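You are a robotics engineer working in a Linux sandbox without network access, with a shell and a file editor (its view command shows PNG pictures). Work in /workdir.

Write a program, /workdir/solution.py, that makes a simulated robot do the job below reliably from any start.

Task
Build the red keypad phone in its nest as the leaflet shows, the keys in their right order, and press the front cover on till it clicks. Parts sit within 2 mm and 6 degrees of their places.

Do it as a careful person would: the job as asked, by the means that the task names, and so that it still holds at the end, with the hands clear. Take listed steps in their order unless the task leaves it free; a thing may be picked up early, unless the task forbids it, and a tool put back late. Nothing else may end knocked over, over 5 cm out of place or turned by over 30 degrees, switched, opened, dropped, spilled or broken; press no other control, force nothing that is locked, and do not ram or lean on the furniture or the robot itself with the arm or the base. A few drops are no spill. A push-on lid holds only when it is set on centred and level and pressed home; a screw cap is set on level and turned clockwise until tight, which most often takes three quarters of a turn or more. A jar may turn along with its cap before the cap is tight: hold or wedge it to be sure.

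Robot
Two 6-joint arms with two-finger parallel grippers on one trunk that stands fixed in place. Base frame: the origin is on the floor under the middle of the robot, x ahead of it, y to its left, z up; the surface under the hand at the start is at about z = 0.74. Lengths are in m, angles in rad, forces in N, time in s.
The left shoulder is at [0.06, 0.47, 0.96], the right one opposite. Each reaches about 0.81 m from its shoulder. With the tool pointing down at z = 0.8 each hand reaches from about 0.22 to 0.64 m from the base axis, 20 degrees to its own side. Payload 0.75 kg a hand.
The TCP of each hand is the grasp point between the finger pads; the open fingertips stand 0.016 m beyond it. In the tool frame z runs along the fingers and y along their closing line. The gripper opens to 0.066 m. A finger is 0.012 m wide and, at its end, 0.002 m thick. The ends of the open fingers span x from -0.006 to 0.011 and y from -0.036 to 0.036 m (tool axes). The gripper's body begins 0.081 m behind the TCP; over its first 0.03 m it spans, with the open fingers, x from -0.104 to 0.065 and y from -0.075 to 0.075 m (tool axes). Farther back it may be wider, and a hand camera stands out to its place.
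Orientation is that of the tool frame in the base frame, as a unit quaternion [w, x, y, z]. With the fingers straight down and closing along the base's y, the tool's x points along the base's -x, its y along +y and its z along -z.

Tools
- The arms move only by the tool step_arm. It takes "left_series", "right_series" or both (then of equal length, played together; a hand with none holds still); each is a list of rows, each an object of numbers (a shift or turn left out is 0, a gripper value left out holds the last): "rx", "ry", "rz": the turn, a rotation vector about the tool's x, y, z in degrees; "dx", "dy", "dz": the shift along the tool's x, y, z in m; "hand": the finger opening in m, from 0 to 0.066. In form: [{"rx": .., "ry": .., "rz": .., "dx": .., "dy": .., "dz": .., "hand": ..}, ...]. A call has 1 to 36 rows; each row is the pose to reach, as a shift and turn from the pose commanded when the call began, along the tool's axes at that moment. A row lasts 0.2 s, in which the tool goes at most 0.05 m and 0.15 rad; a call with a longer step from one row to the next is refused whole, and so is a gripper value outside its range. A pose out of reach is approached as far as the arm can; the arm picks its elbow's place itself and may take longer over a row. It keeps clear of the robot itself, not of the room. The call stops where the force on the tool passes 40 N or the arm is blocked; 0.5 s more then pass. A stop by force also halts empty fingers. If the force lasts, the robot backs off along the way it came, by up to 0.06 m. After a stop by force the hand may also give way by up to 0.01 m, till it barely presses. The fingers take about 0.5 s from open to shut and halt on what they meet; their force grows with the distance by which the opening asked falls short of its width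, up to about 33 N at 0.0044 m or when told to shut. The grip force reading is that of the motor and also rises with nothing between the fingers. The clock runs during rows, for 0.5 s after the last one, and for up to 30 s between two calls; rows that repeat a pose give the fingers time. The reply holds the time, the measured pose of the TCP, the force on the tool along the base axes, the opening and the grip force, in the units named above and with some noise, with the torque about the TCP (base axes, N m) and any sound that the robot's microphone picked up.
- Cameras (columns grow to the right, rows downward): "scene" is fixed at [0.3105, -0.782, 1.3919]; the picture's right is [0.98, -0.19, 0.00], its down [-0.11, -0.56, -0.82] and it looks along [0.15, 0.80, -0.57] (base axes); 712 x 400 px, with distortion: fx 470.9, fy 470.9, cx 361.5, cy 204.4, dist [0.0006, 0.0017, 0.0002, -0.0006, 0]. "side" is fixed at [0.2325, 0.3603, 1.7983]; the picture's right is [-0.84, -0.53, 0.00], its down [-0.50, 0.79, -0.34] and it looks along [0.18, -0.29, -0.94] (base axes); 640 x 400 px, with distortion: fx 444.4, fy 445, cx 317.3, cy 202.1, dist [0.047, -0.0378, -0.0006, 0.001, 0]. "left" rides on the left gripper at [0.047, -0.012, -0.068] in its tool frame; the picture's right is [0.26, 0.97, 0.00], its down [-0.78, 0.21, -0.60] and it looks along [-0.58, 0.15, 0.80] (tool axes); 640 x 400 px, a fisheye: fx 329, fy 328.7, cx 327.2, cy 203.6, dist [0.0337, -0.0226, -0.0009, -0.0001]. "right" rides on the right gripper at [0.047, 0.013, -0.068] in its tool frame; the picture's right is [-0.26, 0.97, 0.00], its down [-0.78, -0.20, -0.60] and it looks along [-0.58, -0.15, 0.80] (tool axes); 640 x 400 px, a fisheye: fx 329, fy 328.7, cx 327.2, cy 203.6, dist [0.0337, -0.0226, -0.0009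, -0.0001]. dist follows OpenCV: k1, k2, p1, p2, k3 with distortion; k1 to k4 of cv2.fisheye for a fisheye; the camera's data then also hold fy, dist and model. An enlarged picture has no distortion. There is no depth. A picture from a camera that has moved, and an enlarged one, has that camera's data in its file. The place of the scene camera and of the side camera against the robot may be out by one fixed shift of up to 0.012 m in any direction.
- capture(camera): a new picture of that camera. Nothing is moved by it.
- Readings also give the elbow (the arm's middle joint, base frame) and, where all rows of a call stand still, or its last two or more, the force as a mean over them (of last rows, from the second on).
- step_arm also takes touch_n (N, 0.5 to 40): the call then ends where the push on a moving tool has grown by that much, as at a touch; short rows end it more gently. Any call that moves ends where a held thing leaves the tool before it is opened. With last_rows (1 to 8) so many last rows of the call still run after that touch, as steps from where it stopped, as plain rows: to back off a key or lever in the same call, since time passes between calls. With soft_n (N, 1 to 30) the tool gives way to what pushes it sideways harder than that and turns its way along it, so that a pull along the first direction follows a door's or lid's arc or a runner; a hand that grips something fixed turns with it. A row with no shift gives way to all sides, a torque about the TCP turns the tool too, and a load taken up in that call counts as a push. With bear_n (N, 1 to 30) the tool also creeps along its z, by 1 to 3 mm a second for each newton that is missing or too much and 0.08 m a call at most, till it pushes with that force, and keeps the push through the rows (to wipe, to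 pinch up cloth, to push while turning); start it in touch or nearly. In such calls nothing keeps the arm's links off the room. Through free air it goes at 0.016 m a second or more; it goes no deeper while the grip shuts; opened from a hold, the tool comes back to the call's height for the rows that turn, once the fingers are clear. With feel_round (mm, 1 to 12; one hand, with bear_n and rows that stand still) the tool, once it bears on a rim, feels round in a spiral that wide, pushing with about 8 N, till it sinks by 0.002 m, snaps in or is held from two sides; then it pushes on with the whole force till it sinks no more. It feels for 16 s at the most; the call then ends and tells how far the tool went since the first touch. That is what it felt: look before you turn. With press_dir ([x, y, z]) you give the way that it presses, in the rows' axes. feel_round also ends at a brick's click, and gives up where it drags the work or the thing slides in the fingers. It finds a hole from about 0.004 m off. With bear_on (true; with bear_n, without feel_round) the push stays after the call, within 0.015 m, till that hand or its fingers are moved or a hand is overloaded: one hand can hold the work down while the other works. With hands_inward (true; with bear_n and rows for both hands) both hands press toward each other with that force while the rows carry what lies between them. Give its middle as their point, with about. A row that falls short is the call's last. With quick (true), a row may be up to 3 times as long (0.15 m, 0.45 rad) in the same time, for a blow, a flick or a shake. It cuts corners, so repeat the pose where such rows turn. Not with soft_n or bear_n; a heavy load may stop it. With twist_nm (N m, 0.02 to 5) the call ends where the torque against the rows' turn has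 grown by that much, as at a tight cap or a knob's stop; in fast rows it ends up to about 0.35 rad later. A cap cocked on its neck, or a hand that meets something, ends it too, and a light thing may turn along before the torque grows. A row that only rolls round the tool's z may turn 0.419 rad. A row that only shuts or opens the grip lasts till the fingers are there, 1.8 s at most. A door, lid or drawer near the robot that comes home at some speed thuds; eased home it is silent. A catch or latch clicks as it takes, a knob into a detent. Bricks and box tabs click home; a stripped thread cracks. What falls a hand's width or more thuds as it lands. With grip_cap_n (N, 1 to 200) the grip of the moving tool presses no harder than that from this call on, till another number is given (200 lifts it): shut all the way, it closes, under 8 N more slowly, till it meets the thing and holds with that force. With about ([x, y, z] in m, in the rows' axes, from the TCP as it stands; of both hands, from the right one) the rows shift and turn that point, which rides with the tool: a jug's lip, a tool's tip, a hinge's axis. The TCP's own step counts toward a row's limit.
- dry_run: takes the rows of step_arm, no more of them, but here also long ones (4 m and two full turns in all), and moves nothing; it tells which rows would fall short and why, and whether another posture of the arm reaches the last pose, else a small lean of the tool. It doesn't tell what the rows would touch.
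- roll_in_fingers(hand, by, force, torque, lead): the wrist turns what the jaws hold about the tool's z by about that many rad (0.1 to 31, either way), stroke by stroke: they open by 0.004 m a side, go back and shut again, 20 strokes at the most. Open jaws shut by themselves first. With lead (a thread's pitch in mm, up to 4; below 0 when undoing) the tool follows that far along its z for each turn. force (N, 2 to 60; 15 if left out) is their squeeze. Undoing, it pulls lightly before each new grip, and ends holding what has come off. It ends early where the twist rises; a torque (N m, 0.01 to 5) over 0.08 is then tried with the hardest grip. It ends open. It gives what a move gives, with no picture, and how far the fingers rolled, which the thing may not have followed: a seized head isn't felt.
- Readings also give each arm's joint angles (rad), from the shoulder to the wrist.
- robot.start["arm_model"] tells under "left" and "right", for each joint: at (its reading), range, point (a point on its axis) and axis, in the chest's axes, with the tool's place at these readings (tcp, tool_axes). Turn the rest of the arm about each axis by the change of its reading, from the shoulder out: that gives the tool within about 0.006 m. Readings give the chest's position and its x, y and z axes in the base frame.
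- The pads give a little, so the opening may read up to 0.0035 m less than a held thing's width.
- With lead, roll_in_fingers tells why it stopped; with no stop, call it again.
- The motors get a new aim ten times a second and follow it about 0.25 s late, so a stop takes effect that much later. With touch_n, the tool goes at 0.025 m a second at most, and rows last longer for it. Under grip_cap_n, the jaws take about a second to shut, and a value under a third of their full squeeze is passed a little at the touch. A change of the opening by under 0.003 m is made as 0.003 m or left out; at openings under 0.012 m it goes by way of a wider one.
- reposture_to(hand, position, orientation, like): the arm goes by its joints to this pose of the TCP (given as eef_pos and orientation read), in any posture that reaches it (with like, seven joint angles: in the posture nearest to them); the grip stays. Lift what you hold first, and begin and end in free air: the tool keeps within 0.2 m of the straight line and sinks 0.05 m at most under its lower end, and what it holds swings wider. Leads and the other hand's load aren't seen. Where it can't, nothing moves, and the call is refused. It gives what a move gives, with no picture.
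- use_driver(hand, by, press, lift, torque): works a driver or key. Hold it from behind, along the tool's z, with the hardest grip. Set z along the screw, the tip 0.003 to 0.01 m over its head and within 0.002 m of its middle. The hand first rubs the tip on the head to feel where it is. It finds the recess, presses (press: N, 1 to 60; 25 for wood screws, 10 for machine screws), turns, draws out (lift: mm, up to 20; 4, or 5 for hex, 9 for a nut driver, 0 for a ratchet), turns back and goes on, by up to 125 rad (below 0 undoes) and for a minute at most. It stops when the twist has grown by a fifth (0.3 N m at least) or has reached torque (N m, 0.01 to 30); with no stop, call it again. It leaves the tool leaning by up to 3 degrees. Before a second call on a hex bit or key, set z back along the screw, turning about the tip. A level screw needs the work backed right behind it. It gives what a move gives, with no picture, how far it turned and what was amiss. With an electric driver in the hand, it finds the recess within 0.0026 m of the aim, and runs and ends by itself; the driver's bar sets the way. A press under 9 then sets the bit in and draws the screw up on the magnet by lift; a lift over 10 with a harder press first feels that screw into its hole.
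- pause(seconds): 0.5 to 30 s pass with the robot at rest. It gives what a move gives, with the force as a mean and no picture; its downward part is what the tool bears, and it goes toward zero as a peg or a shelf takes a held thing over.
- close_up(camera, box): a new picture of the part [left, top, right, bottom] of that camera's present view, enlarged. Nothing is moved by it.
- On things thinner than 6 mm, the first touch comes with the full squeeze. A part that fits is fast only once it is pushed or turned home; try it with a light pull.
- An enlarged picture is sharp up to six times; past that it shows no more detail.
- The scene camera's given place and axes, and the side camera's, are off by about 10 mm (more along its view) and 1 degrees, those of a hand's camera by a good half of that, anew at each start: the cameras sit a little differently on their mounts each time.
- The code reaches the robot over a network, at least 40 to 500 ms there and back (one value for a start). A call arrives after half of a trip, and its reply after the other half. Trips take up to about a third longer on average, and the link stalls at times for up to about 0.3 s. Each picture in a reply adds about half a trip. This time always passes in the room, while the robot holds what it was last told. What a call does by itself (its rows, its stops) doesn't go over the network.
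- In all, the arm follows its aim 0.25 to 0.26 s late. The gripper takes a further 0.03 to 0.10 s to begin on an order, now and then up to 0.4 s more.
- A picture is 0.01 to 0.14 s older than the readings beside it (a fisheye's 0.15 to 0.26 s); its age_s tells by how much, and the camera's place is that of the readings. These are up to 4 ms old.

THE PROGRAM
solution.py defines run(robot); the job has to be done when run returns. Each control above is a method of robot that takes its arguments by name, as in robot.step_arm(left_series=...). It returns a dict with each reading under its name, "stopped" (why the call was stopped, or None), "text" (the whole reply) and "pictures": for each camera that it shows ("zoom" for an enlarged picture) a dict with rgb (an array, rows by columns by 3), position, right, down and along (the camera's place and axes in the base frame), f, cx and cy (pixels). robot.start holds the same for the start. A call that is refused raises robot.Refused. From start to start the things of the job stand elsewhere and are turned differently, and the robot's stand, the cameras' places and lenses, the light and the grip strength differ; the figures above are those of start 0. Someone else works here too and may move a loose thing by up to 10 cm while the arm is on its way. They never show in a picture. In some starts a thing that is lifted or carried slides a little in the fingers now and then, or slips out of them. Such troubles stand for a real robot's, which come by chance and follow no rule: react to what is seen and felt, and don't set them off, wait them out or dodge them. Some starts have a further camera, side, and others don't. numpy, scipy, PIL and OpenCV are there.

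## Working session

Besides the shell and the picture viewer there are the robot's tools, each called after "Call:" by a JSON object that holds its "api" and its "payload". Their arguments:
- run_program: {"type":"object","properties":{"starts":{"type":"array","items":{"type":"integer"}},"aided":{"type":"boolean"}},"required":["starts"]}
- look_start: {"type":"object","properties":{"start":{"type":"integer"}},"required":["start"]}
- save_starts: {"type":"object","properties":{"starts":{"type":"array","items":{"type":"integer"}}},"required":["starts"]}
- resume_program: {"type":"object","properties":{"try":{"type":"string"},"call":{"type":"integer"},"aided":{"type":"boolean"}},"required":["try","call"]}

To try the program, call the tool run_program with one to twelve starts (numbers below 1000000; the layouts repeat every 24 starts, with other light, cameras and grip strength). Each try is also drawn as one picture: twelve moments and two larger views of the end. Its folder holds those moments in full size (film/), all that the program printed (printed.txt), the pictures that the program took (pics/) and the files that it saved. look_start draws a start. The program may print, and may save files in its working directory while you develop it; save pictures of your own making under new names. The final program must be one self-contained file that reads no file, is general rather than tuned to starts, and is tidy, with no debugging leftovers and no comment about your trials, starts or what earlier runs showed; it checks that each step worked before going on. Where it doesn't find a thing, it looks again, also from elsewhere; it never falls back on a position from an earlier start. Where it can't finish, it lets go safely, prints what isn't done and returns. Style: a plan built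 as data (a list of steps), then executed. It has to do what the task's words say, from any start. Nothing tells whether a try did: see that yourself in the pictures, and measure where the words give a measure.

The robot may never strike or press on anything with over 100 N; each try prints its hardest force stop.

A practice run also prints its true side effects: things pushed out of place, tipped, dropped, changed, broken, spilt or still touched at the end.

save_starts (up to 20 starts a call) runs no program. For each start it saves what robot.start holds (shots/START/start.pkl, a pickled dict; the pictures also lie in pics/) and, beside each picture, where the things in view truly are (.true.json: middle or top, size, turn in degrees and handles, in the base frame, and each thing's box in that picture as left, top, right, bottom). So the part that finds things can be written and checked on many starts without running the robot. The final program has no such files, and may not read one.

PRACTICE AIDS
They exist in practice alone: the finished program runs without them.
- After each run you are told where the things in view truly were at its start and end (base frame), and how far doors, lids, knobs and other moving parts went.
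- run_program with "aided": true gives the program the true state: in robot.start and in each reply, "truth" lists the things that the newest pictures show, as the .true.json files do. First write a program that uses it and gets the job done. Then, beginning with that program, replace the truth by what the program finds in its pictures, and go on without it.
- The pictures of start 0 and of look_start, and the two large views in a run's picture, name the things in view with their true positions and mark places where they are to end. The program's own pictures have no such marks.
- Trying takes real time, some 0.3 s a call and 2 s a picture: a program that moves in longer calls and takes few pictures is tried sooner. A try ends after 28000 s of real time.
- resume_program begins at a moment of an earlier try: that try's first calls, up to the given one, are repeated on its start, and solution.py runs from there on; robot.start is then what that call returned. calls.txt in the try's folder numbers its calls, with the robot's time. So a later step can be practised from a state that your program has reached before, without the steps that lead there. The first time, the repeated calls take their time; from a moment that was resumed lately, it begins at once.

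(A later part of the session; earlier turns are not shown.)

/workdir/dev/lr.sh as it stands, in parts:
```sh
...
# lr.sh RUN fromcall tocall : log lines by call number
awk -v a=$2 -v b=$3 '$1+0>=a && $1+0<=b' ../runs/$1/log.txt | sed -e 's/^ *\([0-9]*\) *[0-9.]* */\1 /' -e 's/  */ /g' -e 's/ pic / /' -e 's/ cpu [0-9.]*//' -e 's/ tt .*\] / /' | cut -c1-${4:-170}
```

Call:
{"api": "run_program", "payload": {"starts": [12,13,14,15,16,17,18,19,20,21,22,23], "aided": true}}

```text
start 12: the program ran to its end; ended at 1523 s after 890 calls; force stops 0; side effects: none; picture: runs/033_start12/film.png
truly, at the start (base frame, m): red back shell middle [0.336, 0.014, 0.746], turned 118.0 degrees; white battery middle [0.629, 0.184, 0.743], turned -95.0 degrees; ringer speaker middle [0.49, 0.232, 0.753], turned -90.0 degrees; vibration motor middle [0.49, 0.282, 0.753], turned -90.0 degrees; keypad board middle [0.622, 0.383, 0.741], turned -88.0 degrees; small display middle [0.607, -0.097, 0.747], turned -83.0 degrees; earpiece middle [0.49, 0.333, 0.753], turned -90.0 degrees; key frame middle [0.528, -0.088, 0.752], turned -75.0 degrees; call key row middle [0.612, -0.227, 0.743], turned -90.0 degrees; key row one to three middle [0.404, -0.148, 0.743], turned -108.0 degrees; key row four to six middle [0.681, -0.205, 0.743], turned -95.0 degrees; key row seven to nine middle [0.466, -0.07, 0.743], turned -100.0 degrees; star key row middle [0.425, -0.088, 0.743], turned -94.0 degrees; red front cover middle [0.544, -0.314, 0.744], turned 169.0 degrees
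truly, at the end (base frame, m): red back shell middle [0.537, 0.028, 0.756], turned -90.0 degrees; white battery middle [0.517, 0.028, 0.754], turned -90.0 degrees; ringer speaker middle [0.569, 0.039, 0.754], turned -90.0 degrees; keypad board middle [0.534, 0.028, 0.759], turned -90.0 degrees; small display middle [0.561, 0.028, 0.76], turned -90.0 degrees; earpiece middle [0.587, 0.028, 0.76], turned -90.0 degrees; key frame middle [0.507, 0.028, 0.76], turned -90.0 degrees; call key row middle [0.532, 0.028, 0.762], turned -90.0 degrees; key row one to three middle [0.521, 0.028, 0.762], turned -90.0 degrees; key row four to six middle [0.51, 0.028, 0.762], turned -90.0 degrees; key row seven to nine middle [0.499, 0.028, 0.762], turned -90.0 degrees; star key row middle [0.488, 0.028, 0.762], turned -90.0 degrees; red front cover middle [0.535, 0.028, 0.76], turned -89.0 degrees; stubby screwdriver middle [0.33, -0.807, 0.756], turned -86.0 degrees

start 13: the program ran to its end; ended at 1951 s after 1035 calls; force stops 0; side effects: none; picture: runs/033_start13/film.png
truly, at the start (base frame, m): red back shell middle [0.359, 0.06, 0.746], turned -26.0 degrees; white battery middle [0.579, 0.283, 0.754], turned -91.0 degrees; ringer speaker middle [0.49, 0.282, 0.753], turned -90.0 degrees; vibration motor middle [0.49, 0.332, 0.753], turned -90.0 degrees; keypad board middle [0.592, 0.407, 0.752], turned -86.0 degrees; small display middle [0.622, -0.016, 0.75], turned -99.0 degrees; earpiece middle [0.49, 0.383, 0.753], turned -90.0 degrees; key frame middle [0.492, -0.052, 0.75], turned -91.0 degrees; call key row middle [0.608, -0.127, 0.754], turned -95.0 degrees; key row one to three middle [0.487, -0.125, 0.754], turned -96.0 degrees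; key row four to six middle [0.68, -0.147, 0.743], turned -85.0 degrees; key row seven to nine middle [0.571, -0.105, 0.75], turned -92.0 degrees; star key row middle [0.432, -0.127, 0.743], turned -119.0 degrees; red front cover middle [0.642, -0.233, 0.744], turned -80.0 degrees
truly, at the end (base frame, m): red back shell middle [0.537, 0.078, 0.756], turned -90.0 degrees; white battery middle [0.516, 0.078, 0.754], turned -90.0 degrees; ringer speaker middle [0.568, 0.088, 0.754], turned -90.0 degrees; keypad board middle [0.534, 0.078, 0.759], turned -90.0 degrees; small display middle [0.561, 0.077, 0.76], turned -90.0 degrees; earpiece middle [0.586, 0.077, 0.76], turned -90.0 degrees; key frame middle [0.507, 0.077, 0.76], turned -91.0 degrees; call key row middle [0.532, 0.077, 0.762], turned -91.0 degrees; key row one to three middle [0.521, 0.077, 0.762], turned -91.0 degrees; key row four to six middle [0.51, 0.077, 0.762], turned -91.0 degrees; key row seven to nine middle [0.499, 0.077, 0.762], turned -91.0 degrees; star key row middle [0.489, 0.078, 0.762], turned -90.0 degrees; red front cover middle [0.535, 0.078, 0.76], turned -90.0 degrees; stubby screwdriver middle [0.33, -0.757, 0.756], turned -86.0 degrees; jaw screw middle [0.42, -0.745, 0.755], turned -90.0 degrees; jaw screw middle [0.42, -0.781, 0.755], turned -90.0 degrees

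start 14: the program ran to its end; ended at 1555 s after 978 calls; force stops 0; side effects: none; picture: runs/033_start14/film.png
truly, at the start (base frame, m): red back shell middle [0.414, 0.113, 0.746], turned 115.0 degrees; white battery middle [0.645, 0.2, 0.743], turned -79.0 degrees; ringer speaker middle [0.49, 0.232, 0.753], turned -90.0 degrees; vibration motor middle [0.49, 0.282, 0.753], turned -90.0 degrees; keypad board middle [0.594, 0.316, 0.752], turned -65.0 degrees; small display middle [0.611, -0.089, 0.748], turned -93.0 degrees; earpiece middle [0.49, 0.332, 0.753], turned -90.0 degrees; key frame middle [0.496, -0.089, 0.752], turned -94.0 degrees; call key row middle [0.618, -0.2, 0.75], turned -88.0 degrees; key row one to three middle [0.442, -0.178, 0.743], turned -73.0 degrees; key row four to six middle [0.688, -0.181, 0.743], turned -83.0 degrees; key row seven to nine middle [0.491, -0.155, 0.75], turned -91.0 degrees; star key row middle [0.417, -0.094, 0.743], turned -60.0 degrees; red front cover middle [0.616, -0.32, 0.744], turned 60.0 degrees
truly, at the end (base frame, m): red back shell middle [0.537, 0.028, 0.756], turned -90.0 degrees; white battery middle [0.517, 0.028, 0.754], turned -90.0 degrees; ringer speaker middle [0.569, 0.039, 0.754], turned -90.0 degrees; vibration motor middle [0.569, 0.013, 0.754], turned -88.0 degrees; keypad board middle [0.535, 0.028, 0.759], turned -90.0 degrees; small display middle [0.562, 0.028, 0.76], turned -90.0 degrees; earpiece middle [0.588, 0.028, 0.76], turned -90.0 degrees; key frame middle [0.508, 0.028, 0.76], turned -90.0 degrees; call key row middle [0.533, 0.028, 0.762], turned -90.0 degrees; key row one to three middle [0.522, 0.028, 0.762], turned -90.0 degrees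; key row four to six middle [0.511, 0.028, 0.762], turned -90.0 degrees; key row seven to nine middle [0.5, 0.028, 0.762], turned -90.0 degrees; star key row middle [0.489, 0.028, 0.762], turned -90.0 degrees; red front cover middle [0.535, 0.028, 0.76], turned -90.0 degrees; stubby screwdriver middle [0.33, -0.808, 0.756], turned -86.0 degrees; jaw screw middle [0.42, -0.795, 0.755], turned -90.0 degrees

start 15: the program ran to its end; ended at 1542 s after 928 calls; force stops 0; side effects: none; picture: runs/033_start15/film.png
truly, at the start (base frame, m): red back shell middle [0.481, 0.159, 0.746], turned -99.0 degrees; white battery middle [0.638, 0.273, 0.743], turned -94.0 degrees; ringer speaker middle [0.49, 0.232, 0.753], turned -90.0 degrees; vibration motor middle [0.49, 0.282, 0.753], turned -90.0 degrees; keypad board middle [0.589, 0.368, 0.749], turned -82.0 degrees; small display middle [0.636, -0.103, 0.752], turned -79.0 degrees; earpiece middle [0.49, 0.333, 0.753], turned -90.0 degrees; key frame middle [0.487, -0.096, 0.75], turned -76.0 degrees; call key row middle [0.598, -0.219, 0.743], turned -89.0 degrees; key row one to three middle [0.41, -0.089, 0.743], turned -58.0 degrees; key row four to six middle [0.627, -0.194, 0.752], turned -94.0 degrees; key row seven to nine middle [0.554, -0.159, 0.752], turned -86.0 degrees; star key row middle [0.498, -0.216, 0.743], turned -89.0 degrees; red front cover middle [0.719, -0.295, 0.744], turned 70.0 degrees
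truly, at the end (base frame, m): red back shell middle [0.537, 0.028, 0.756], turned -90.0 degrees; white battery middle [0.516, 0.028, 0.754], turned -90.0 degrees; ringer speaker middle [0.568, 0.039, 0.754], turned -90.0 degrees; vibration motor middle [0.569, 0.014, 0.754], turned -89.0 degrees; keypad board middle [0.534, 0.028, 0.759], turned -90.0 degrees; small display middle [0.561, 0.028, 0.76], turned -90.0 degrees; earpiece middle [0.587, 0.028, 0.76], turned -90.0 degrees; key frame middle [0.507, 0.028, 0.76], turned -90.0 degrees; call key row middle [0.532, 0.029, 0.762], turned -90.0 degrees; key row one to three middle [0.521, 0.028, 0.762], turned -90.0 degrees; key row four to six middle [0.51, 0.029, 0.762], turned -90.0 degrees; key row seven to nine middle [0.499, 0.028, 0.762], turned -90.0 degrees; star key row middle [0.488, 0.029, 0.762], turned -90.0 degrees; red front cover middle [0.535, 0.028, 0.76], turned -90.0 degrees; stubby screwdriver middle [0.33, -0.807, 0.756], turned -86.0 degrees; jaw screw middle [0.42, -0.795, 0.755], turned -90.0 degrees

start 16: the program ran to its end; ended at 1553 s after 992 calls; force stops 0; side effects: none; picture: runs/033_start16/film.png
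truly, at the start (base frame, m): red back shell middle [0.367, 0.108, 0.746], turned -167.0 degrees; white battery middle [0.543, 0.185, 0.743], turned -105.0 degrees; ringer speaker middle [0.49, 0.232, 0.753], turned -90.0 degrees; keypad board middle [0.68, 0.324, 0.748], turned -58.0 degrees; small display middle [0.64, -0.066, 0.75], turned -74.0 degrees; earpiece middle [0.49, 0.333, 0.753], turned -90.0 degrees; key frame middle [0.423, -0.054, 0.741], turned -121.0 degrees; call key row middle [0.602, -0.226, 0.743], turned -87.0 degrees; key row one to three middle [0.476, -0.139, 0.743], turned -103.0 degrees; key row four to six middle [0.65, -0.217, 0.743], turned -82.0 degrees; key row seven to nine middle [0.436, -0.186, 0.743], turned -80.0 degrees; star key row middle [0.588, -0.085, 0.743], turned -88.0 degrees; red front cover middle [0.445, -0.364, 0.744], turned -44.0 degrees; stubby screwdriver middle [0.33, -0.807, 0.756], turned -86.0 degrees; jaw screw middle [0.42, -0.831, 0.755], turned -90.0 degrees; blue holder jaw middle [0.525, -0.818, 0.748], turned 180.0 degrees
truly, at the end (base frame, m): red back shell middle [0.537, 0.028, 0.756], turned -90.0 degrees; white battery middle [0.516, 0.028, 0.754], turned -90.0 degrees; ringer speaker middle [0.568, 0.038, 0.754], turned -90.0 degrees; keypad board middle [0.534, 0.028, 0.759], turned -90.0 degrees; small display middle [0.562, 0.028, 0.76], turned -90.0 degrees; earpiece middle [0.587, 0.028, 0.76], turned -90.0 degrees; key frame middle [0.507, 0.028, 0.76], turned -90.0 degrees; call key row middle [0.532, 0.028, 0.762], turned -90.0 degrees; key row one to three middle [0.521, 0.028, 0.762], turned -90.0 degrees; key row four to six middle [0.51, 0.028, 0.762], turned -90.0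 degrees; key row seven to nine middle [0.499, 0.028, 0.762], turned -90.0 degrees; star key row middle [0.488, 0.028, 0.762], turned -90.0 degrees; red front cover middle [0.535, 0.028, 0.76], turned -88.0 degrees; stubby screwdriver middle [0.33, -0.807, 0.756], turned -86.0 degrees; jaw screw middle [0.42, -0.795, 0.755], turned -90.0 degrees; jaw screw middle [0.42, -0.831, 0.755], turned -90.0 degrees

start 17: the program ran to its end; ended at 980 s after 591 calls; force stops 0; side effects: none; picture: runs/033_start17/film.png
truly, at the start (base frame, m): red back shell middle [0.339, 0.23, 0.746], turned 161.0 degrees; white battery middle [0.623, 0.218, 0.743], turned -130.0 degrees; ringer speaker middle [0.49, 0.282, 0.753], turned -90.0 degrees; vibration motor middle [0.49, 0.332, 0.753], turned -90.0 degrees; keypad board middle [0.58, 0.439, 0.743], turned -120.0 degrees; small display middle [0.641, -0.04, 0.753], turned -96.0 degrees; earpiece middle [0.49, 0.382, 0.753], turned -90.0 degrees; key frame middle [0.452, -0.057, 0.741], turned -74.0 degrees; call key row middle [0.53, -0.184, 0.743], turned -62.0 degrees; key row one to three middle [0.383, -0.118, 0.743], turned -52.0 degrees; key row four to six middle [0.615, -0.192, 0.743], turned -103.0 degrees; key row seven to nine middle [0.578, -0.089, 0.743], turned -87.0 degrees; star key row middle [0.625, -0.129, 0.754], turned -100.0 degrees; red front cover middle [0.622, -0.316, 0.744], turned -72.0 degrees
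truly, at the end (base frame, m): red back shell middle [0.537, 0.077, 0.756], turned -90.0 degrees; white battery middle [0.517, 0.077, 0.754], turned -90.0 degrees; ringer speaker middle [0.569, 0.087, 0.754], turned -91.0 degrees; vibration motor middle [0.569, 0.063, 0.754], turned -72.0 degrees; keypad board middle [0.535, 0.077, 0.759], turned -90.0 degrees; small display middle [0.654, -0.025, 0.751], turned -143.0 degrees; earpiece middle [0.588, 0.077, 0.76], turned -90.0 degrees; key frame middle [0.452, -0.057, 0.741], turned -74.0 degrees; call key row middle [0.53, -0.184, 0.743], turned -62.0 degrees; key row one to three middle [0.383, -0.118, 0.743], turned -52.0 degrees; key row four to six middle [0.615, -0.192, 0.743], turned -103.0 degrees; key row seven to nine middle [0.578, -0.089, 0.743], turned -87.0 degrees; star key row middle [0.625, -0.129, 0.754], turned -100.0 degrees; red front cover middle [0.622, -0.316, 0.744], turned -72.0 degrees; stubby screwdriver middle [0.33, -0.758, 0.756], turned -86.0 degrees; blue holder jaw middle [0.525, -0.768, 0.748], turned 180.0 degrees
Stopped: the display could not be seated. Not done: seat the display, seat the key frame, seat the call row, seat the row 123, seat the row 456, seat the row 789, seat the row *0#, seat the front cover, press the front cover.

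start 18: the program ran to its end; ended at 1985 s after 1191 calls; force stops 0; side effects: none; picture: runs/033_start18/film.png
truly, at the start (base frame, m): red back shell middle [0.342, 0.252, 0.746], turned -139.0 degrees; white battery middle [0.471, 0.132, 0.743], turned -120.0 degrees; ringer speaker middle [0.49, 0.232, 0.753], turned -90.0 degrees; keypad board middle [0.59, 0.312, 0.751], turned -110.0 degrees; small display middle [0.636, -0.095, 0.753], turned -107.0 degrees; key frame middle [0.513, -0.08, 0.752], turned -71.0 degrees; call key row middle [0.603, -0.158, 0.751], turned -84.0 degrees; key row one to three middle [0.375, -0.112, 0.743], turned -124.0 degrees; key row four to six middle [0.642, -0.162, 0.753], turned -87.0 degrees; key row seven to nine middle [0.558, -0.219, 0.743], turned -93.0 degrees; star key row middle [0.428, -0.159, 0.743], turned -98.0 degrees; red front cover middle [0.682, -0.327, 0.744], turned 124.0 degrees
truly, at the end (base frame, m): red back shell middle [0.537, 0.028, 0.756], turned -90.0 degrees; white battery middle [0.517, 0.028, 0.754], turned -90.0 degrees; ringer speaker middle [0.569, 0.038, 0.754], turned -90.0 degrees; keypad board middle [0.535, 0.028, 0.759], turned -90.0 degrees; small display middle [0.562, 0.028, 0.76], turned -90.0 degrees; key frame middle [0.508, 0.027, 0.76], turned -91.0 degrees; call key row middle [0.533, 0.027, 0.762], turned -91.0 degrees; key row one to three middle [0.522, 0.027, 0.762], turned -91.0 degrees; key row four to six middle [0.511, 0.028, 0.762], turned -91.0 degrees; key row seven to nine middle [0.5, 0.027, 0.762], turned -90.0 degrees; star key row middle [0.489, 0.028, 0.762], turned -91.0 degrees; red front cover middle [0.535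, 0.027, 0.761], turned -91.0 degrees; stubby screwdriver middle [0.33, -0.807, 0.756], turned -86.0 degrees; jaw screw middle [0.42, -0.795, 0.755], turned -90.0 degrees; jaw screw middle [0.42, -0.831, 0.755], turned -90.0 degrees

start 19: the program ran to its end; ended at 6177 s after 3388 calls; force stops 0; side effects: none; picture: runs/033_start19/film.png
truly, at the start (base frame, m): red back shell middle [0.384, -0.094, 0.746], turned -125.0 degrees; white battery middle [0.62, 0.161, 0.743], turned -81.0 degrees; ringer speaker middle [0.49, 0.232, 0.753], turned -90.0 degrees; vibration motor middle [0.49, 0.282, 0.753], turned -90.0 degrees; keypad board middle [0.661, 0.36, 0.75], turned -89.0 degrees; small display middle [0.614, -0.082, 0.75], turned -106.0 degrees; earpiece middle [0.49, 0.332, 0.753], turned -90.0 degrees; key frame middle [0.522, -0.085, 0.752], turned -108.0 degrees; call key row middle [0.59, -0.159, 0.752], turned -91.0 degrees; key row one to three middle [0.496, -0.192, 0.754], turned -90.0 degrees; key row four to six middle [0.626, -0.195, 0.752], turned -90.0 degrees; key row seven to nine middle [0.44, -0.209, 0.743], turned -73.0 degrees; star key row middle [0.546, -0.161, 0.752], turned -88.0 degrees; red front cover middle [0.578, -0.329, 0.744], turned 13.0 degrees
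truly, at the end (base frame, m): red back shell middle [0.537, 0.028, 0.756], turned -90.0 degrees; white battery middle [0.517, 0.028, 0.754], turned -90.0 degrees; ringer speaker middle [0.569, 0.038, 0.754], turned -90.0 degrees; vibration motor middle [0.569, 0.014, 0.754], turned -92.0 degrees; keypad board middle [0.535, 0.028, 0.759], turned -90.0 degrees; small display middle [0.562, 0.028, 0.76], turned -90.0 degrees; earpiece middle [0.587, 0.028, 0.76], turned -90.0 degrees; key frame middle [0.508, 0.029, 0.76], turned -89.0 degrees; call key row middle [0.534, 0.029, 0.763], turned -89.0 degrees; key row one to three middle [0.522, 0.029, 0.762], turned -90.0 degrees; key row four to six middle [0.511, 0.029, 0.762], turned -89.0 degrees; key row seven to nine middle [0.5, 0.029, 0.762], turned -89.0 degrees; star key row middle [0.546, -0.161, 0.752], turned -88.0 degrees; red front cover middle [0.578, -0.329, 0.744], turned 13.0 degrees; stubby screwdriver middle [0.33, -0.808, 0.756], turned -86.0 degrees; jaw screw middle [0.42, -0.795, 0.755], turned -90.0 degrees
Stopped: the row *0# is not to be found. Not done: seat the row *0#, seat the front cover, press the front cover.

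start 20: the program ran to its end; ended at 4786 s after 2644 calls; force stops 0; side effects: none; picture: runs/033_start20/film.png
truly, at the start (base frame, m): red back shell middle [0.396, 0.204, 0.746], turned -156.0 degrees; white battery middle [0.563, 0.183, 0.743], turned -93.0 degrees; ringer speaker middle [0.49, 0.232, 0.753], turned -90.0 degrees; vibration motor middle [0.49, 0.282, 0.753], turned -90.0 degrees; keypad board middle [0.68, 0.354, 0.748], turned -113.0 degrees; small display middle [0.632, -0.09, 0.753], turned -85.0 degrees; earpiece middle [0.49, 0.332, 0.753], turned -90.0 degrees; key frame middle [0.472, -0.082, 0.747], turned -96.0 degrees; call key row middle [0.594, -0.158, 0.751], turned -95.0 degrees; key row one to three middle [0.378, -0.058, 0.743], turned -107.0 degrees; key row four to six middle [0.64, -0.16, 0.752], turned -105.0 degrees; key row seven to nine middle [0.564, -0.197, 0.751], turned -91.0 degrees; star key row middle [0.398, -0.186, 0.743], turned -89.0 degrees; red front cover middle [0.626, -0.3, 0.744], turned 2.0 degrees
truly, at the end (base frame, m): red back shell middle [0.537, 0.028, 0.756], turned -90.0 degrees; white battery middle [0.563, 0.183, 0.743], turned -93.0 degrees; ringer speaker middle [0.569, 0.038, 0.754], turned -90.0 degrees; vibration motor middle [0.567, 0.013, 0.756], turned 180.0 degrees; keypad board middle [0.68, 0.354, 0.748], turned -113.0 degrees; small display middle [0.632, -0.09, 0.753], turned -85.0 degrees; earpiece middle [0.49, 0.332, 0.753], turned -90.0 degrees; key frame middle [0.472, -0.082, 0.747], turned -96.0 degrees; call key row middle [0.594, -0.158, 0.751], turned -95.0 degrees; key row one to three middle [0.378, -0.058, 0.743], turned -107.0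 degrees; key row four to six middle [0.64, -0.16, 0.752], turned -105.0 degrees; key row seven to nine middle [0.564, -0.197, 0.751], turned -91.0 degrees; star key row middle [0.398, -0.186, 0.743], turned -89.0 degrees; red front cover middle [0.626, -0.3, 0.744], turned 2.0 degrees; stubby screwdriver middle [0.33, -0.808, 0.756], turned -86.0 degrees; jaw screw middle [0.42, -0.795, 0.755], turned -90.0 degrees
Stopped: the motor is not to be found. Not done: seat the motor, seat the battery, seat the board, seat the earpiece, seat the display, seat the key frame, seat the call row, seat the row 123, seat the row 456, seat the row 789, seat the row *0#, seat the front cover, press the front cover.

start 21: the program ran to its end; ended at 1580 s after 1040 calls; force stops 0; side effects: none; picture: runs/033_start21/film.png
truly, at the start (base frame, m): red back shell middle [0.344, 0.062, 0.746], turned 108.0 degrees; white battery middle [0.464, 0.146, 0.743], turned -104.0 degrees; ringer speaker middle [0.49, 0.232, 0.753], turned -90.0 degrees; vibration motor middle [0.49, 0.282, 0.753], turned -90.0 degrees; keypad board middle [0.542, 0.388, 0.741], turned -96.0 degrees; small display middle [0.632, -0.08, 0.753], turned -117.0 degrees; earpiece middle [0.49, 0.332, 0.753], turned -90.0 degrees; key frame middle [0.526, -0.11, 0.749], turned -92.0 degrees; call key row middle [0.534, -0.235, 0.743], turned -65.0 degrees; key row one to three middle [0.427, -0.133, 0.743], turned -112.0 degrees; key row four to six middle [0.626, -0.234, 0.743], turned -105.0 degrees; key row seven to nine middle [0.64, -0.173, 0.754], turned -89.0 degrees; star key row middle [0.568, -0.175, 0.754], turned -99.0 degrees; red front cover middle [0.733, -0.259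, 0.744], turned 17.0 degrees
truly, at the end (base frame, m): red back shell middle [0.537, 0.028, 0.756], turned -90.0 degrees; white battery middle [0.517, 0.028, 0.754], turned -90.0 degrees; ringer speaker middle [0.568, 0.038, 0.754], turned -90.0 degrees; vibration motor middle [0.569, 0.013, 0.754], turned -99.0 degrees; keypad board middle [0.535, 0.028, 0.759], turned -90.0 degrees; small display middle [0.562, 0.028, 0.76], turned -90.0 degrees; earpiece middle [0.587, 0.028, 0.76], turned -89.0 degrees; key frame middle [0.508, 0.028, 0.76], turned -90.0 degrees; call key row middle [0.533, 0.028, 0.762], turned -90.0 degrees; key row one to three middle [0.521, 0.027, 0.762], turned -90.0 degrees; key row four to six middle [0.511, 0.028, 0.762], turned -90.0 degrees; key row seven to nine middle [0.5, 0.027, 0.762], turned -90.0 degrees; star key row middle [0.489, 0.028, 0.762], turned -90.0 degrees; red front cover middle [0.535, 0.028, 0.76], turned -91.0 degrees; stubby screwdriver middle [0.33, -0.808, 0.756], turned -86.0 degrees; jaw screw middle [0.42, -0.795, 0.755], turned -90.0 degrees

start 22: the program ran to its end; ended at 1312 s after 847 calls; force stops 0; side effects: none; picture: runs/033_start22/film.png
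truly, at the start (base frame, m): red back shell middle [0.392, 0.164, 0.746], turned 156.0 degrees; white battery middle [0.653, 0.245, 0.743], turned -91.0 degrees; ringer speaker middle [0.49, 0.232, 0.753], turned -90.0 degrees; vibration motor middle [0.49, 0.282, 0.753], turned -90.0 degrees; keypad board middle [0.579, 0.312, 0.75], turned -87.0 degrees; small display middle [0.607, -0.085, 0.748], turned -85.0 degrees; earpiece middle [0.49, 0.332, 0.753], turned -90.0 degrees; key frame middle [0.4, -0.031, 0.741], turned -69.0 degrees; call key row middle [0.614, -0.214, 0.743], turned -92.0 degrees; key row one to three middle [0.38, -0.133, 0.743], turned -82.0 degrees; key row four to six middle [0.657, -0.155, 0.751], turned -76.0 degrees; key row seven to nine middle [0.567, -0.158, 0.751], turned -82.0 degrees; star key row middle [0.44, -0.163, 0.743], turned -106.0 degrees; red front cover middle [0.549, -0.359, 0.744], turned 3.0 degrees
truly, at the end (base frame, m): red back shell middle [0.537, 0.028, 0.756], turned -90.0 degrees; white battery middle [0.517, 0.028, 0.754], turned -90.0 degrees; ringer speaker middle [0.569, 0.038, 0.754], turned -90.0 degrees; keypad board middle [0.535, 0.028, 0.759], turned -90.0 degrees; small display middle [0.562, 0.028, 0.76], turned -90.0 degrees; key frame middle [0.508, 0.027, 0.76], turned -90.0 degrees; call key row middle [0.533, 0.028, 0.762], turned -90.0 degrees; key row one to three middle [0.522, 0.028, 0.762], turned -90.0 degrees; key row four to six middle [0.511, 0.028, 0.762], turned -90.0 degrees; key row seven to nine middle [0.5, 0.027, 0.762], turned -90.0 degrees; star key row middle [0.489, 0.028, 0.762], turned -90.0 degrees; red front cover middle [0.535, 0.028, 0.76], turned -90.0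 degrees; stubby screwdriver middle [0.33, -0.808, 0.756], turned -86.0 degrees; jaw screw middle [0.42, -0.795, 0.755], turned -90.0 degrees; jaw screw middle [0.42, -0.831, 0.755], turned -90.0 degrees

start 23: the program ran to its end; ended at 1715 s after 1072 calls; force stops 0; side effects: none; picture: runs/033_start23/film.png
truly, at the start (base frame, m): red back shell middle [0.387, 0.126, 0.746], turned -43.0 degrees; white battery middle [0.586, 0.141, 0.743], turned -72.0 degrees; ringer speaker middle [0.49, 0.232, 0.753], turned -90.0 degrees; vibration motor middle [0.49, 0.282, 0.753], turned -90.0 degrees; keypad board middle [0.564, 0.394, 0.741], turned -95.0 degrees; small display middle [0.629, -0.088, 0.753], turned -75.0 degrees; earpiece middle [0.495, 0.339, 0.751], turned -61.0 degrees; key frame middle [0.517, -0.094, 0.752], turned -76.0 degrees; call key row middle [0.612, -0.162, 0.753], turned -83.0 degrees; key row one to three middle [0.421, -0.165, 0.743], turned -106.0 degrees; key row four to six middle [0.691, -0.201, 0.743], turned -121.0 degrees; key row seven to nine middle [0.652, -0.194, 0.752], turned -86.0 degrees; star key row middle [0.473, -0.177, 0.754], turned -78.0 degrees; red front cover middle [0.52, -0.244, 0.744], turned -92.0 degrees
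truly, at the end (base frame, m): red back shell middle [0.537, 0.028, 0.756], turned -90.0 degrees; white battery middle [0.517, 0.028, 0.754], turned -90.0 degrees; ringer speaker middle [0.569, 0.039, 0.754], turned -90.0 degrees; vibration motor middle [0.569, 0.014, 0.754], turned -91.0 degrees; keypad board middle [0.535, 0.028, 0.759], turned -90.0 degrees; small display middle [0.561, 0.028, 0.76], turned -90.0 degrees; earpiece middle [0.587, 0.028, 0.76], turned 89.0 degrees; key frame middle [0.508, 0.028, 0.76], turned -90.0 degrees; call key row middle [0.533, 0.028, 0.762], turned -90.0 degrees; key row one to three middle [0.522, 0.029, 0.762], turned -91.0 degrees; key row four to six middle [0.511, 0.029, 0.762], turned -90.0 degrees; key row seven to nine middle [0.5, 0.029, 0.762], turned -90.0 degrees; star key row middle [0.489, 0.029, 0.762], turned -90.0 degrees; red front cover middle [0.535, 0.028, 0.76], turned -90.0 degrees; stubby screwdriver middle [0.33, -0.807, 0.756], turned -86.0 degrees; jaw screw middle [0.42, -0.795, 0.755], turned -90.0 degrees
```

```bash
cd /workdir/dev; python tab.py 033 | awk '{l=$0} /SEATED/ && !/!/ && !/ p[0-9]+M/ && !/p[0-9][0-9]/ {n++; next} {print}  END{print n" clean seatings"}' | cut -c1-130; grep -E "STRUCK|Traceback|snap|force" ../runs/033_start*/log.txt | cut -c1-150 | sed 's/..\/runs\///'
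```

```text
12  387 display r>top c15 w42 L15 z1.3 t20 |lift t19/21 s.82 => ok t0
12  811 t cover r>top c11 w56 L35 z4.9 t0 |lift t0/0 s.83 => ok t0
13  187 motor   l>seat c3 w10 L30 z3.8 t0 |lift t0/0 s.85 p0 p1 => ok t15
13  217 motor   l>seat c4 w10 L35 z2.9 t15 !missed => ok t0 SEATED
13  398 display r~>top c24 w34 L61 z-0.2 t20 |lift t16/16 s.69 => ok t0
13  476 y frame r>top c16 w49 L10 z0.9 t16 |lift t16/16 s.79 => ok t0
13  550 all row r>top c9 w41 L30 z4.2 t0 |lift t0/1 s.77 => ok t0
13  625 123     r>top c9 w9 L0 z0. t0 |lift t1/1 s.51 => ok t0
13  708 456     r>top c15 w41 L35 z4.6 t0 |lift t0/1 s.76 => ok t0
13  812 789     r>top c12 w9 L45 z3.5 t21 |lift t21/21 s.67 => ok t0
13  840 789     l>seat c1 w41 L20 z3.4 t0 |lift t0/0 s.73 p1M p0 => ok t0 SEATED
13  882 *0#     r>top c9 w41 L0 z0. t0 |lift t0/0 s.67 => ok t0
13  960 t cover r>top c12 w56 L30 z4.5 t0 |lift t0/2 s.83 => ok t0
14  420 display r>top c15 w42 L15 z1.3 t22 |lift t22/23 s.89 => ok t0
14  495 y frame r>top c15 w49 L0 z0. t15 |lift t16/16 s.66 => ok t0
14  567 all row r>top c10 w41 L-15 z3. t21 |lift t19/20 s.74 => ok t0
14  645 123     r>top c9 w9 L0 z0. t0 |lift t0/1 s.63 => ok t0
14  669 123     l>seat c2 w41 L30 z4.2 t0 |lift t0/0 s.72 p0 p1M p1 => ok t0 SEATED
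14  899 t cover r>top c10 w56 L10 z2.9 t0 |lift t0/1 s.83 => ok t0
15  264 battery l>seat c2 w34 L30 z2.5 t0 |lift t0/1 s.96 !left => ok t0
15  332 board   l>seat c8 w50 L-15 z-0.9 t14 |lift t17/17 s.83 !left => ok t15
15  354 board   lL>seat c18 w38 L25 z3.3 t15 !left => ok t15
15  472 display r>top c19 w42 L-20 z3. t26 |lift t25/26 s.47 => ok t0
15  628 123     l>seat c10 w9 L-25 z4.6 t0 |lift t1/0 s.69 p4M p2 => ok t0 SEATED
15  674 456     r>top c12 w41 L-15 z3.8 t27 |lift t24/26 s.53 => ok t0
15  845 t cover r>top c13 w56 L35 z4.9 t0 |lift t0/1 s.88 => ok t0
16  315 board   lL>seat c10 w38 L45 z4.7 t15 !missed => ok t6
16  375 arpiece l>seat c11 w14 L40 z4.5 t0 |lift t1/0 s.96 p5M p5 => ok t0 SEATED
16  418 display r~>top c27 w42 L46 z0.7 t19 |lift t19/19 s.75 => ok t0
16  656 123     r>top c10 w9 L0 z0. t0 |lift t0/1 s.72 => ok t0
16  734 456     r>top c9 w41 L25 z3.8 t0 |lift t1/1 s.75 => ok t0
16  922 t cover r>seat c7 w56 L35 z4.9 t0 |lift t0/0 s.71 p1 p1M p2 => ok t0 SEATED
17  337 board   lL>seat c8 w46 L20 z2.9 t2 |lift t2/2 s.83 !left => ok t0
17  446 display r~>top c26 w34 L40 z0.9 t0 !missed => ok t25
17  466 display r~>top c28 w34 L-75 z2.6 t25 !notseen => ok t25
17  479 display r~>top c29 w34 L-75 z2.6 t25 !notseen => ok t25
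17  494 display r~>top c29 w34 L-75 z2.6 t25 !notseen => ok t25
17  509 display r~>top c29 w34 L-75 z2.6 t25 !notseen => ok t25
17  524 display r~>top c29 w34 L-75 z2.6 t25 !notseen => ok t25
18  511 display r~>top c20 w34 L34 z-1.7 t0 |lift t0/1 s.88 !land Stopped the right arm stopped: out => ok t0
18  547 display l>seat c9 w34 L40 z3.2 t0 |lift t0/0 s.94 p4M p0 => ok t0 SEATED
18  650 all row r>top c12 w41 L35 z4.6 t23 |lift t22/23 s.61 => ok t0
18  774 456     r~>top c18 w9 L63 z4.5 t29 |lift t22/24 s.79 => ok t0
18  902 789     r>seat c8 w9 L35 z6.1 t0 |lift t0/0 s.73 p0 p1 => ok t4
18 1044 t cover r>top c11 w56 L30 z4.5 t0 |lift t0/1 s.85 => ok t0
18 1076 t cover l>seat c2 w56 L35 z4.9 t0 |lift t0/0 s.80 p5M p1 p2M => ok t0
19  398 display r>top c18 w34 L20 z3. t27 |lift t27/28 s.95 => ok t0
19  557 123     r>top c10 w9 L25 z3.8 t32 |lift t28/29 s.72 => ok t0
19  583 123     l>seat c3 w41 L30 z4.2 t0 |lift t1/0 s.72 p0M p1M p1 => ok t0 SEATED
19  645 456     r>top c11 w41 L-20 z4.2 t27 |lift t26/27 s.55 => ok t0
19 2549 *0#     l~>top c30 w9 L-55 z0.4 t27 !notseen => NOTFOUND t27
21  158 k shell l>seat c2 w56 L30 z2.5 t0 !notseen => NOTFOUND t0
21  221 motor   l>seat c9 w10 L35 z5.7 t0 |lift t3/7 s.82 p4 p4 => ok t19
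21  498 display r>top c17 w34 L40 z1. t0 |lift t0/0 s.89 => ok t0
21  628 all row r>seat c8 w9 L40 z4.9 t0 |lift t0/0 s.92 p1 p1 p1 p1 => ok t4
21  738 123     r>top c9 w41 L20 z3.4 t0 |lift t0/0 s.76 => ok t0
21  958 t cover r~>top c16 w10 L34 z6.3 t0 |lift t0/1 s.74 => ok t0
22  139 k shell l>seat c3 w56 L30 z2.5 t0 !notseen => NOTFOUND t0
22  326 board   lL>seat c9 w38 L45 z4.7 t19 !missed => ok t20
22  447 display r>top c14 w42 L15 z1.3 t20 |lift t20/22 s.75 => ok t0
22  789 t cover r>seat c6 w56 L35 z4.9 t0 |lift t1/0 s.63 p4M p1 p1 => ok t0 SEATED
23  152 k shell l>seat c3 w56 L35 z2.9 t0 |lift t0/0 s.84 p0 p2M p1 => ok t0 SEATED
23  335 board   lL>seat c11 w38 L35 z4.1 t0 |lift t1/0 s.76 p1M p0 => ok t0 SEATED
23  473 arpiece l>top c21 w6 L45 z1.3 t61 |lift t60/61 s.86 => ok t0
23  500 arpiece l>top c17 w14 L0 z0. t0 |lift t1/1 s.99 => ok t0
23  577 display r>top c16 w42 L35 z0.7 t0 |lift t0/0 s.96 => ok t0
23  863 789     r>top c12 w41 L-20 z4.2 t27 |lift t24/26 s.65 => ok t0
136 clean seatings
033_start12/log.txt: 883 1509.2    !! step_arm None {'heard': 'snap'}
033_start13/log.txt:1028 1936.7    !! step_arm None {'heard': 'snap'}
033_start14/log.txt: 971 1541.5    !! step_arm None {'heard': 'snap'}
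033_start15/log.txt: 921 1528.4    !! step_arm None {'heard': 'snap'}
033_start16/log.txt: 985 1539.5    !! step_arm None {'heard': 'snap'}
033_start18/log.txt:1184 1970.9    !! step_arm None {'heard': 'snap'}
033_start20/log.txt: 262  418.1  STRUCK OFF {'motor'}
033_start21/log.txt:1033 1567.6    !! step_arm None {'heard': 'snap'}
033_start22/log.txt: 840 1299.5    !! step_arm None {'heard': 'snap'}
033_start23/log.txt:1065 1702.5    !! step_arm None {'heard': 'snap'}
```

```bash
cd /workdir/dev; echo "--- 20"; sed -n '/===== 1 motor/,$p' ../runs/033_start20/log.txt | head -48 | cut -c1-210; echo "--- 19"; sed -n '/===== 12 row/,$p' ../runs/033_start19/log.txt | head -24 | cut -c1-200; grep -n "survey" ../runs/033_start19/log.txt | head -3; echo "--- 17"; sed -n '/===== 6 display/,$p' ../runs/033_start17/log.txt | head -24 | cut -c1-200
```

```text
--- 20
 179  306.3 ===== 1 motor (resume at call 179)
 185  317.9  inspect motor True pic 52 [497.8 277.4 753.7|y-90.8 t1.1] 0.66  cpu 1.3 T[490 282 751|y-90 t0]
 185  317.9  plan l>seat c4.9 w10 o20 lean40 tip[1.4 0.8 4.5] tool tilt 40 [574.6 6.6 754.2|y-90.5 t0.3] cpu 2.3
 185  317.9  > pick
 188  325.8   see pic 53 [498.2 277.5 753.6|y-90.9 t1.0] 0.88 d (-0.11 0.38 -0.14|-0.2 -0.2 -0.1) T[490 282 751|y-90 t0]
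 190  328.2   settle n 1 miss [-1.  -0.9  0.1 -0.1  0.1  0.1]
 191  329.2   settle n 0 miss [-0.4 -0.9 -0.3 -0.2  0.3 -0. ]
 192  330.8   grip 0.0 -> 8.9 F 18.5
 195  333.9   see pic 54 [498.3 277.6 782.3|y-91.1 t1.0] 0.81 d (0.62 0.08 0.21|-0.0 0.1 0.0) T[490 283 780|y-90 t0]
 195  333.9  as held l>seat c1.8 w10 o66 lean40 tip[1.2 1.  4.5] tool tilt 40 [574.6 6.6 754.2|y-90.5 t0.3] room 1.7
 195  333.9  > put_in_seat
 199  340.4   phone pic 55 (-0.80 -0.20 0.94|-0.1 -0.1 -0.1) 0.74 0.67 part off (-0.37 1.27 9.17|0.4 0.3 0.4) h0.77  T[570 14 762|y-89 t0]
 201  342.6   settle n 1 miss [-0.2  0.5 -1.3 -0.   0.  -0.1]
 203  343.7   phone pic 56 (-0.62 -0.17 1.19|0.0 0.0 -0.2) 0.76 0.71 part off (0.69 0.41 5.16|-0.0 -0.2 0.0) h0.81  T[569 13 758|y-90 t0]
 213  351.9   settle n 10 miss [ 0.  -0.5 -0.2 -0.3 -0.  -0.1]
 214  353.1   grip 14.2 -> 13.7 F 0.1
 222  362.5  inspect motor True pic 58 [575.0 6.6 753.8|y-90.6 t1.0] 0.84 off (0.02 0.37 -0.34|-1.1 0.7 -0.1) ps 0.68 0.70 cpu 1.0 T[569 13 751|y-95 t0]
 222  362.5  SEATED motor
 222  362.5 ===== 2 speaker (resume at call 222)
 228  372.6  inspect speaker True pic 60 [497.5 227.4 753.9|y-90.4 t0.6] 0.89  cpu 1.3 T[490 232 751|y-90 t0]
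 228  372.6  plan l>seat c6.9 w20 o30 lean40 tip[0.  1.6 4.5] tool tilt 40 [574.8 31.6 754.2|y-90.5 t0.3] cpu 0.4
 228  372.6  > pick
 231  380.0   see pic 61 [497.6 227.5 754.0|y-90.4 t0.8] 0.86 d (-0.08 0.02 0.07|0.2 0.2 0.0) T[490 232 751|y-90 t0]
 233  382.6   settle n 1 miss [-0.9  0.8 -1.8  0.3  0.   0. ]
 236  385.4   settle n 2 miss [ 0.2  0.2  0.5  0.2 -0.1  0.1]
 237  387.0   grip 0.0 -> 19.2 F 12.3
 240  389.7   see pic 62 [497.4 228.4 783.3|y-90.4 t0.8] 0.97 d (0.21 0.16 0.19|-0.3 0.1 -0.2) T[490 234 780|y-90 t0]
 240  389.7  as held l>seat c4.5 w20 o66 lean40 tip[-0.2  0.5  3.5] tool tilt 40 [574.8 31.6 754.2|y-90.5 t0.3] room 0.7
 240  389.7  > put_in_seat
 244  395.4   phone pic 63 (-0.69 0.17 0.68|-0.1 -0.3 -0.2) 0.72 0.74 part off (1.97 0.02 9.79|-0.1 -0.2 0.1) h0.77  T[569 36 761|y-90 t1]
 249  400.1   settle n 4 miss [-0.4  0.6 -0.9  0.2  0.2  0.2]
 251  401.2   phone pic 64 (-1.01 -0.21 0.44|0.0 -0.2 -0.1) 0.72 0.74 part off (0.83 0.54 4.38|0.0 -0.3 -0.3) h0.72  T[569 38 756|y-90 t1]
 253  403.1   settle n 2 miss [ 0.2 -0.1  0.2 -0.  -0.3  0. ]
 254  404.3   grip 24.5 -> 24.4 F 0.0
 262  418.1  STRUCK OFF {'motor'}
 262  418.1  inspect speaker True pic 66 [575.0 31.8 754.2|y-90.3 t0.5] 0.65 off (-0.21 0.19 0.05|-0.7 0.3 0.2) ps 0.67 0.72 cpu 1.3 T[569 38 751|y-90 t0]
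 262  418.1  SEATED speaker
 262  418.1 ===== 1 motor (resume at call 262)
 268  426.4  inspect motor False pic 68 [574.6 6.6 754.2|y-90.5 t0.3] 0.00 off (0.00 0.00 0.00|0.0 0.0 0.0) ps 0.65 0.68 cpu 5.3 T[567 13 750|y180 t92]
 277  438.8  look_round motor 0
 365  567.1 survey pic 99 cpu 58 missing ['motor']
 448  700.8 survey pic 126 cpu 55 missing ['motor']
 522  848.1 survey pic 149 cpu 36 missing []
 528  887.4  inspect motor False pic 151 [372.8 -77.5 756.8|y-18.0 t90.0] 0.79  cpu 7.8 T[567 13 750|y180 t92]
 528  887.4   TROUBLE in advance Trouble the motor is not to be found pic 151
 613 1012.4 survey pic 178 cpu 49 missing []
 619 1050.9  inspect motor False pic 180 [363.7 -81.3 761.7|y164.5 t101.0] 0.63  cpu 7.9 T[567 13 750|y180 t92]
 625 1069.7  inspect motor False pic 182 [562.3 -106.8 754.4|y4.1 t91.3] 0.51  cpu 7.5 T[567 13 750|y180 t92]
--- 19
 746 1237.3 ===== 12 row *0# (resume at call 746)
 754 1257.9  inspect row *0# False pic 154 [550.9 -155.6 754.0|y-87.4 t29.2] 0.85  cpu 18.8 T[546 -161 740|y-88 t27]
 763 1285.9  look_round row *0# 1
 769 1301.7  inspect row *0# False pic 159 [552.4 -156.8 746.0|y-85.4 t21.3] 0.59  cpu 19.3 T[546 -161 740|y-88 t27]
 851 1437.0 survey pic 185 cpu 9 missing []
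 857 1452.0  inspect row *0# False pic 187 [553.4 -156.4 743.5|y-84.9 t21.0] 0.69  cpu 25.4 T[546 -161 740|y-88 t27]
 942 1592.3 survey pic 214 cpu 9 missing []
 948 1610.1  inspect row *0# False pic 216 [556.5 -155.8 740.3|y-83.4 t20.6] 0.65  cpu 25.1 T[546 -161 740|y-88 t27]
1031 1777.0 survey pic 242 cpu 8 missing []
1037 1791.0  inspect row *0# False pic 244 [551.7 -155.7 749.8|y-86.9 t21.6] 0.84  cpu 22.1 T[546 -161 740|y-88 t27]
1037 1791.0   TROUBLE in advance Trouble the row *0# is not to be found pic 244
1119 1928.0 survey pic 270 cpu 10 missing []
1125 1943.1  inspect row *0# False pic 272 [551.7 -156.6 750.4|y-87.3 t27.3] 0.70  cpu 28.6 T[546 -161 740|y-88 t27]
1210 2089.2 survey pic 299 cpu 10 missing []
1216 2107.5  inspect row *0# False pic 301 [550.1 -155.9 744.4|y-88.1 t25.4] 0.84  cpu 25.2 T[546 -161 740|y-88 t27]
1295 2261.7 survey pic 326 cpu 9 missing []
1301 2280.0  inspect row *0# False pic 328 [551.8 -156.6 750.2|y-87.1 t24.3] 0.83  cpu 22.4 T[546 -161 740|y-88 t27]
1301 2280.0   TROUBLE in advance Trouble the row *0# is not to be found pic 328
1380 2413.6 survey pic 353 cpu 9 missing []
1386 2428.0  inspect row *0# False pic 355 [545.1 -149.9 756.1|y-85.4 t25.2] 0.69  cpu 21.5 T[546 -161 740|y-88 t27]
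1468 2563.4 survey pic 381 cpu 10 missing []
1474 2582.7  inspect row *0# False pic 383 [553.1 -155.2 745.2|y-86.5 t25.2] 0.65  cpu 27.1 T[546 -161 740|y-88 t27]
1556 2745.8 survey pic 409 cpu 9 missing []
1562 2762.0  inspect row *0# False pic 411 [547.5 -156.5 742.6|y-90.4 t20.8] 0.71  cpu 23.6 T[546 -161 740|y-88 t27]
7: 142  238.9 survey pic 43 cpu 26 missing []
269: 851 1437.0 survey pic 185 cpu 9 missing []
271: 942 1592.3 survey pic 214 cpu 9 missing []
--- 17
 438  684.8 ===== 6 display (resume at call 438)
 446  701.2  inspect display True pic 97 [643.3 -34.5 753.0|y-95.6 t0.3] 0.73  cpu 1.4 T[641 -40 751|y-96 t0]
 446  701.2  plan r~>top c25.7 w34 o59 lean40 tip[11.4  0.8  0.9] tool tilt 31 [350.2 19.6 746.4|y-60.0 t13.6] cpu 2.6
 446  701.2  > pick
 449  708.0   see pic 98 [643.5 -34.3 753.1|y-95.5 t0.3] 0.93 d (-0.21 0.19 0.17|0.0 0.0 0.1) T[641 -40 751|y-96 t0]
 450  709.6   settle n 0 miss [-0.3  0.6 -2.2 -0.   0.2  0. ]
 456  714.7   settle n 5 miss [-0.2  0.4 -0.3 -0.1  0.1  0. ]
 457  720.5   grip 0.0 -> 19.6 F 13.2
 457  720.5   TROUBLE in pick Trouble the fingers have missed the display pic 98
 457  720.5  > recover
 458  722.0   grip 24.9 -> 24.5 F 0.0
 466  732.7  inspect display True pic 100 [656.0 -18.3 750.0|y-142.6 t24.9] 0.66  cpu 1.3 T[654 -25 740|y-143 t25]
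 466  732.7  plan r~>top c28.5 w34 o44 lean-75 tip[12.5 -0.   2.6] tool tilt 48 [350.4 19.3 751.1|y-60.0 t27.3] cpu 2.4
 466  732.7  > pick
 469  743.3   TROUBLE in sight Lost the display is not where it was pic 101
 469  743.3  > recover
 479  761.8  inspect display True pic 103 [656.5 -17.7 749.8|y-142.5 t24.8] 0.68  cpu 1.4 T[654 -25 740|y-143 t25]
 479  761.8  plan r~>top c28.7 w34 o44 lean-75 tip[12.5 -0.   2.6] tool tilt 47 [350.4 19.3 751.1|y-60.0 t27.3] cpu 2.4
 479  761.8  > pick
 484  777.4   TROUBLE in sight Lost the display is not where it was pic 104
 484  777.4  > recover
 494  795.9  inspect display True pic 106 [656.5 -17.7 750.2|y-142.5 t24.7] 0.69  cpu 1.4 T[654 -25 740|y-143 t25]
 494  795.9  plan r~>top c28.7 w34 o44 lean-75 tip[12.5 -0.   2.6] tool tilt 47 [350.4 19.3 751.1|y-60.0 t27.3] cpu 2.4
 494  795.9  > pick
```

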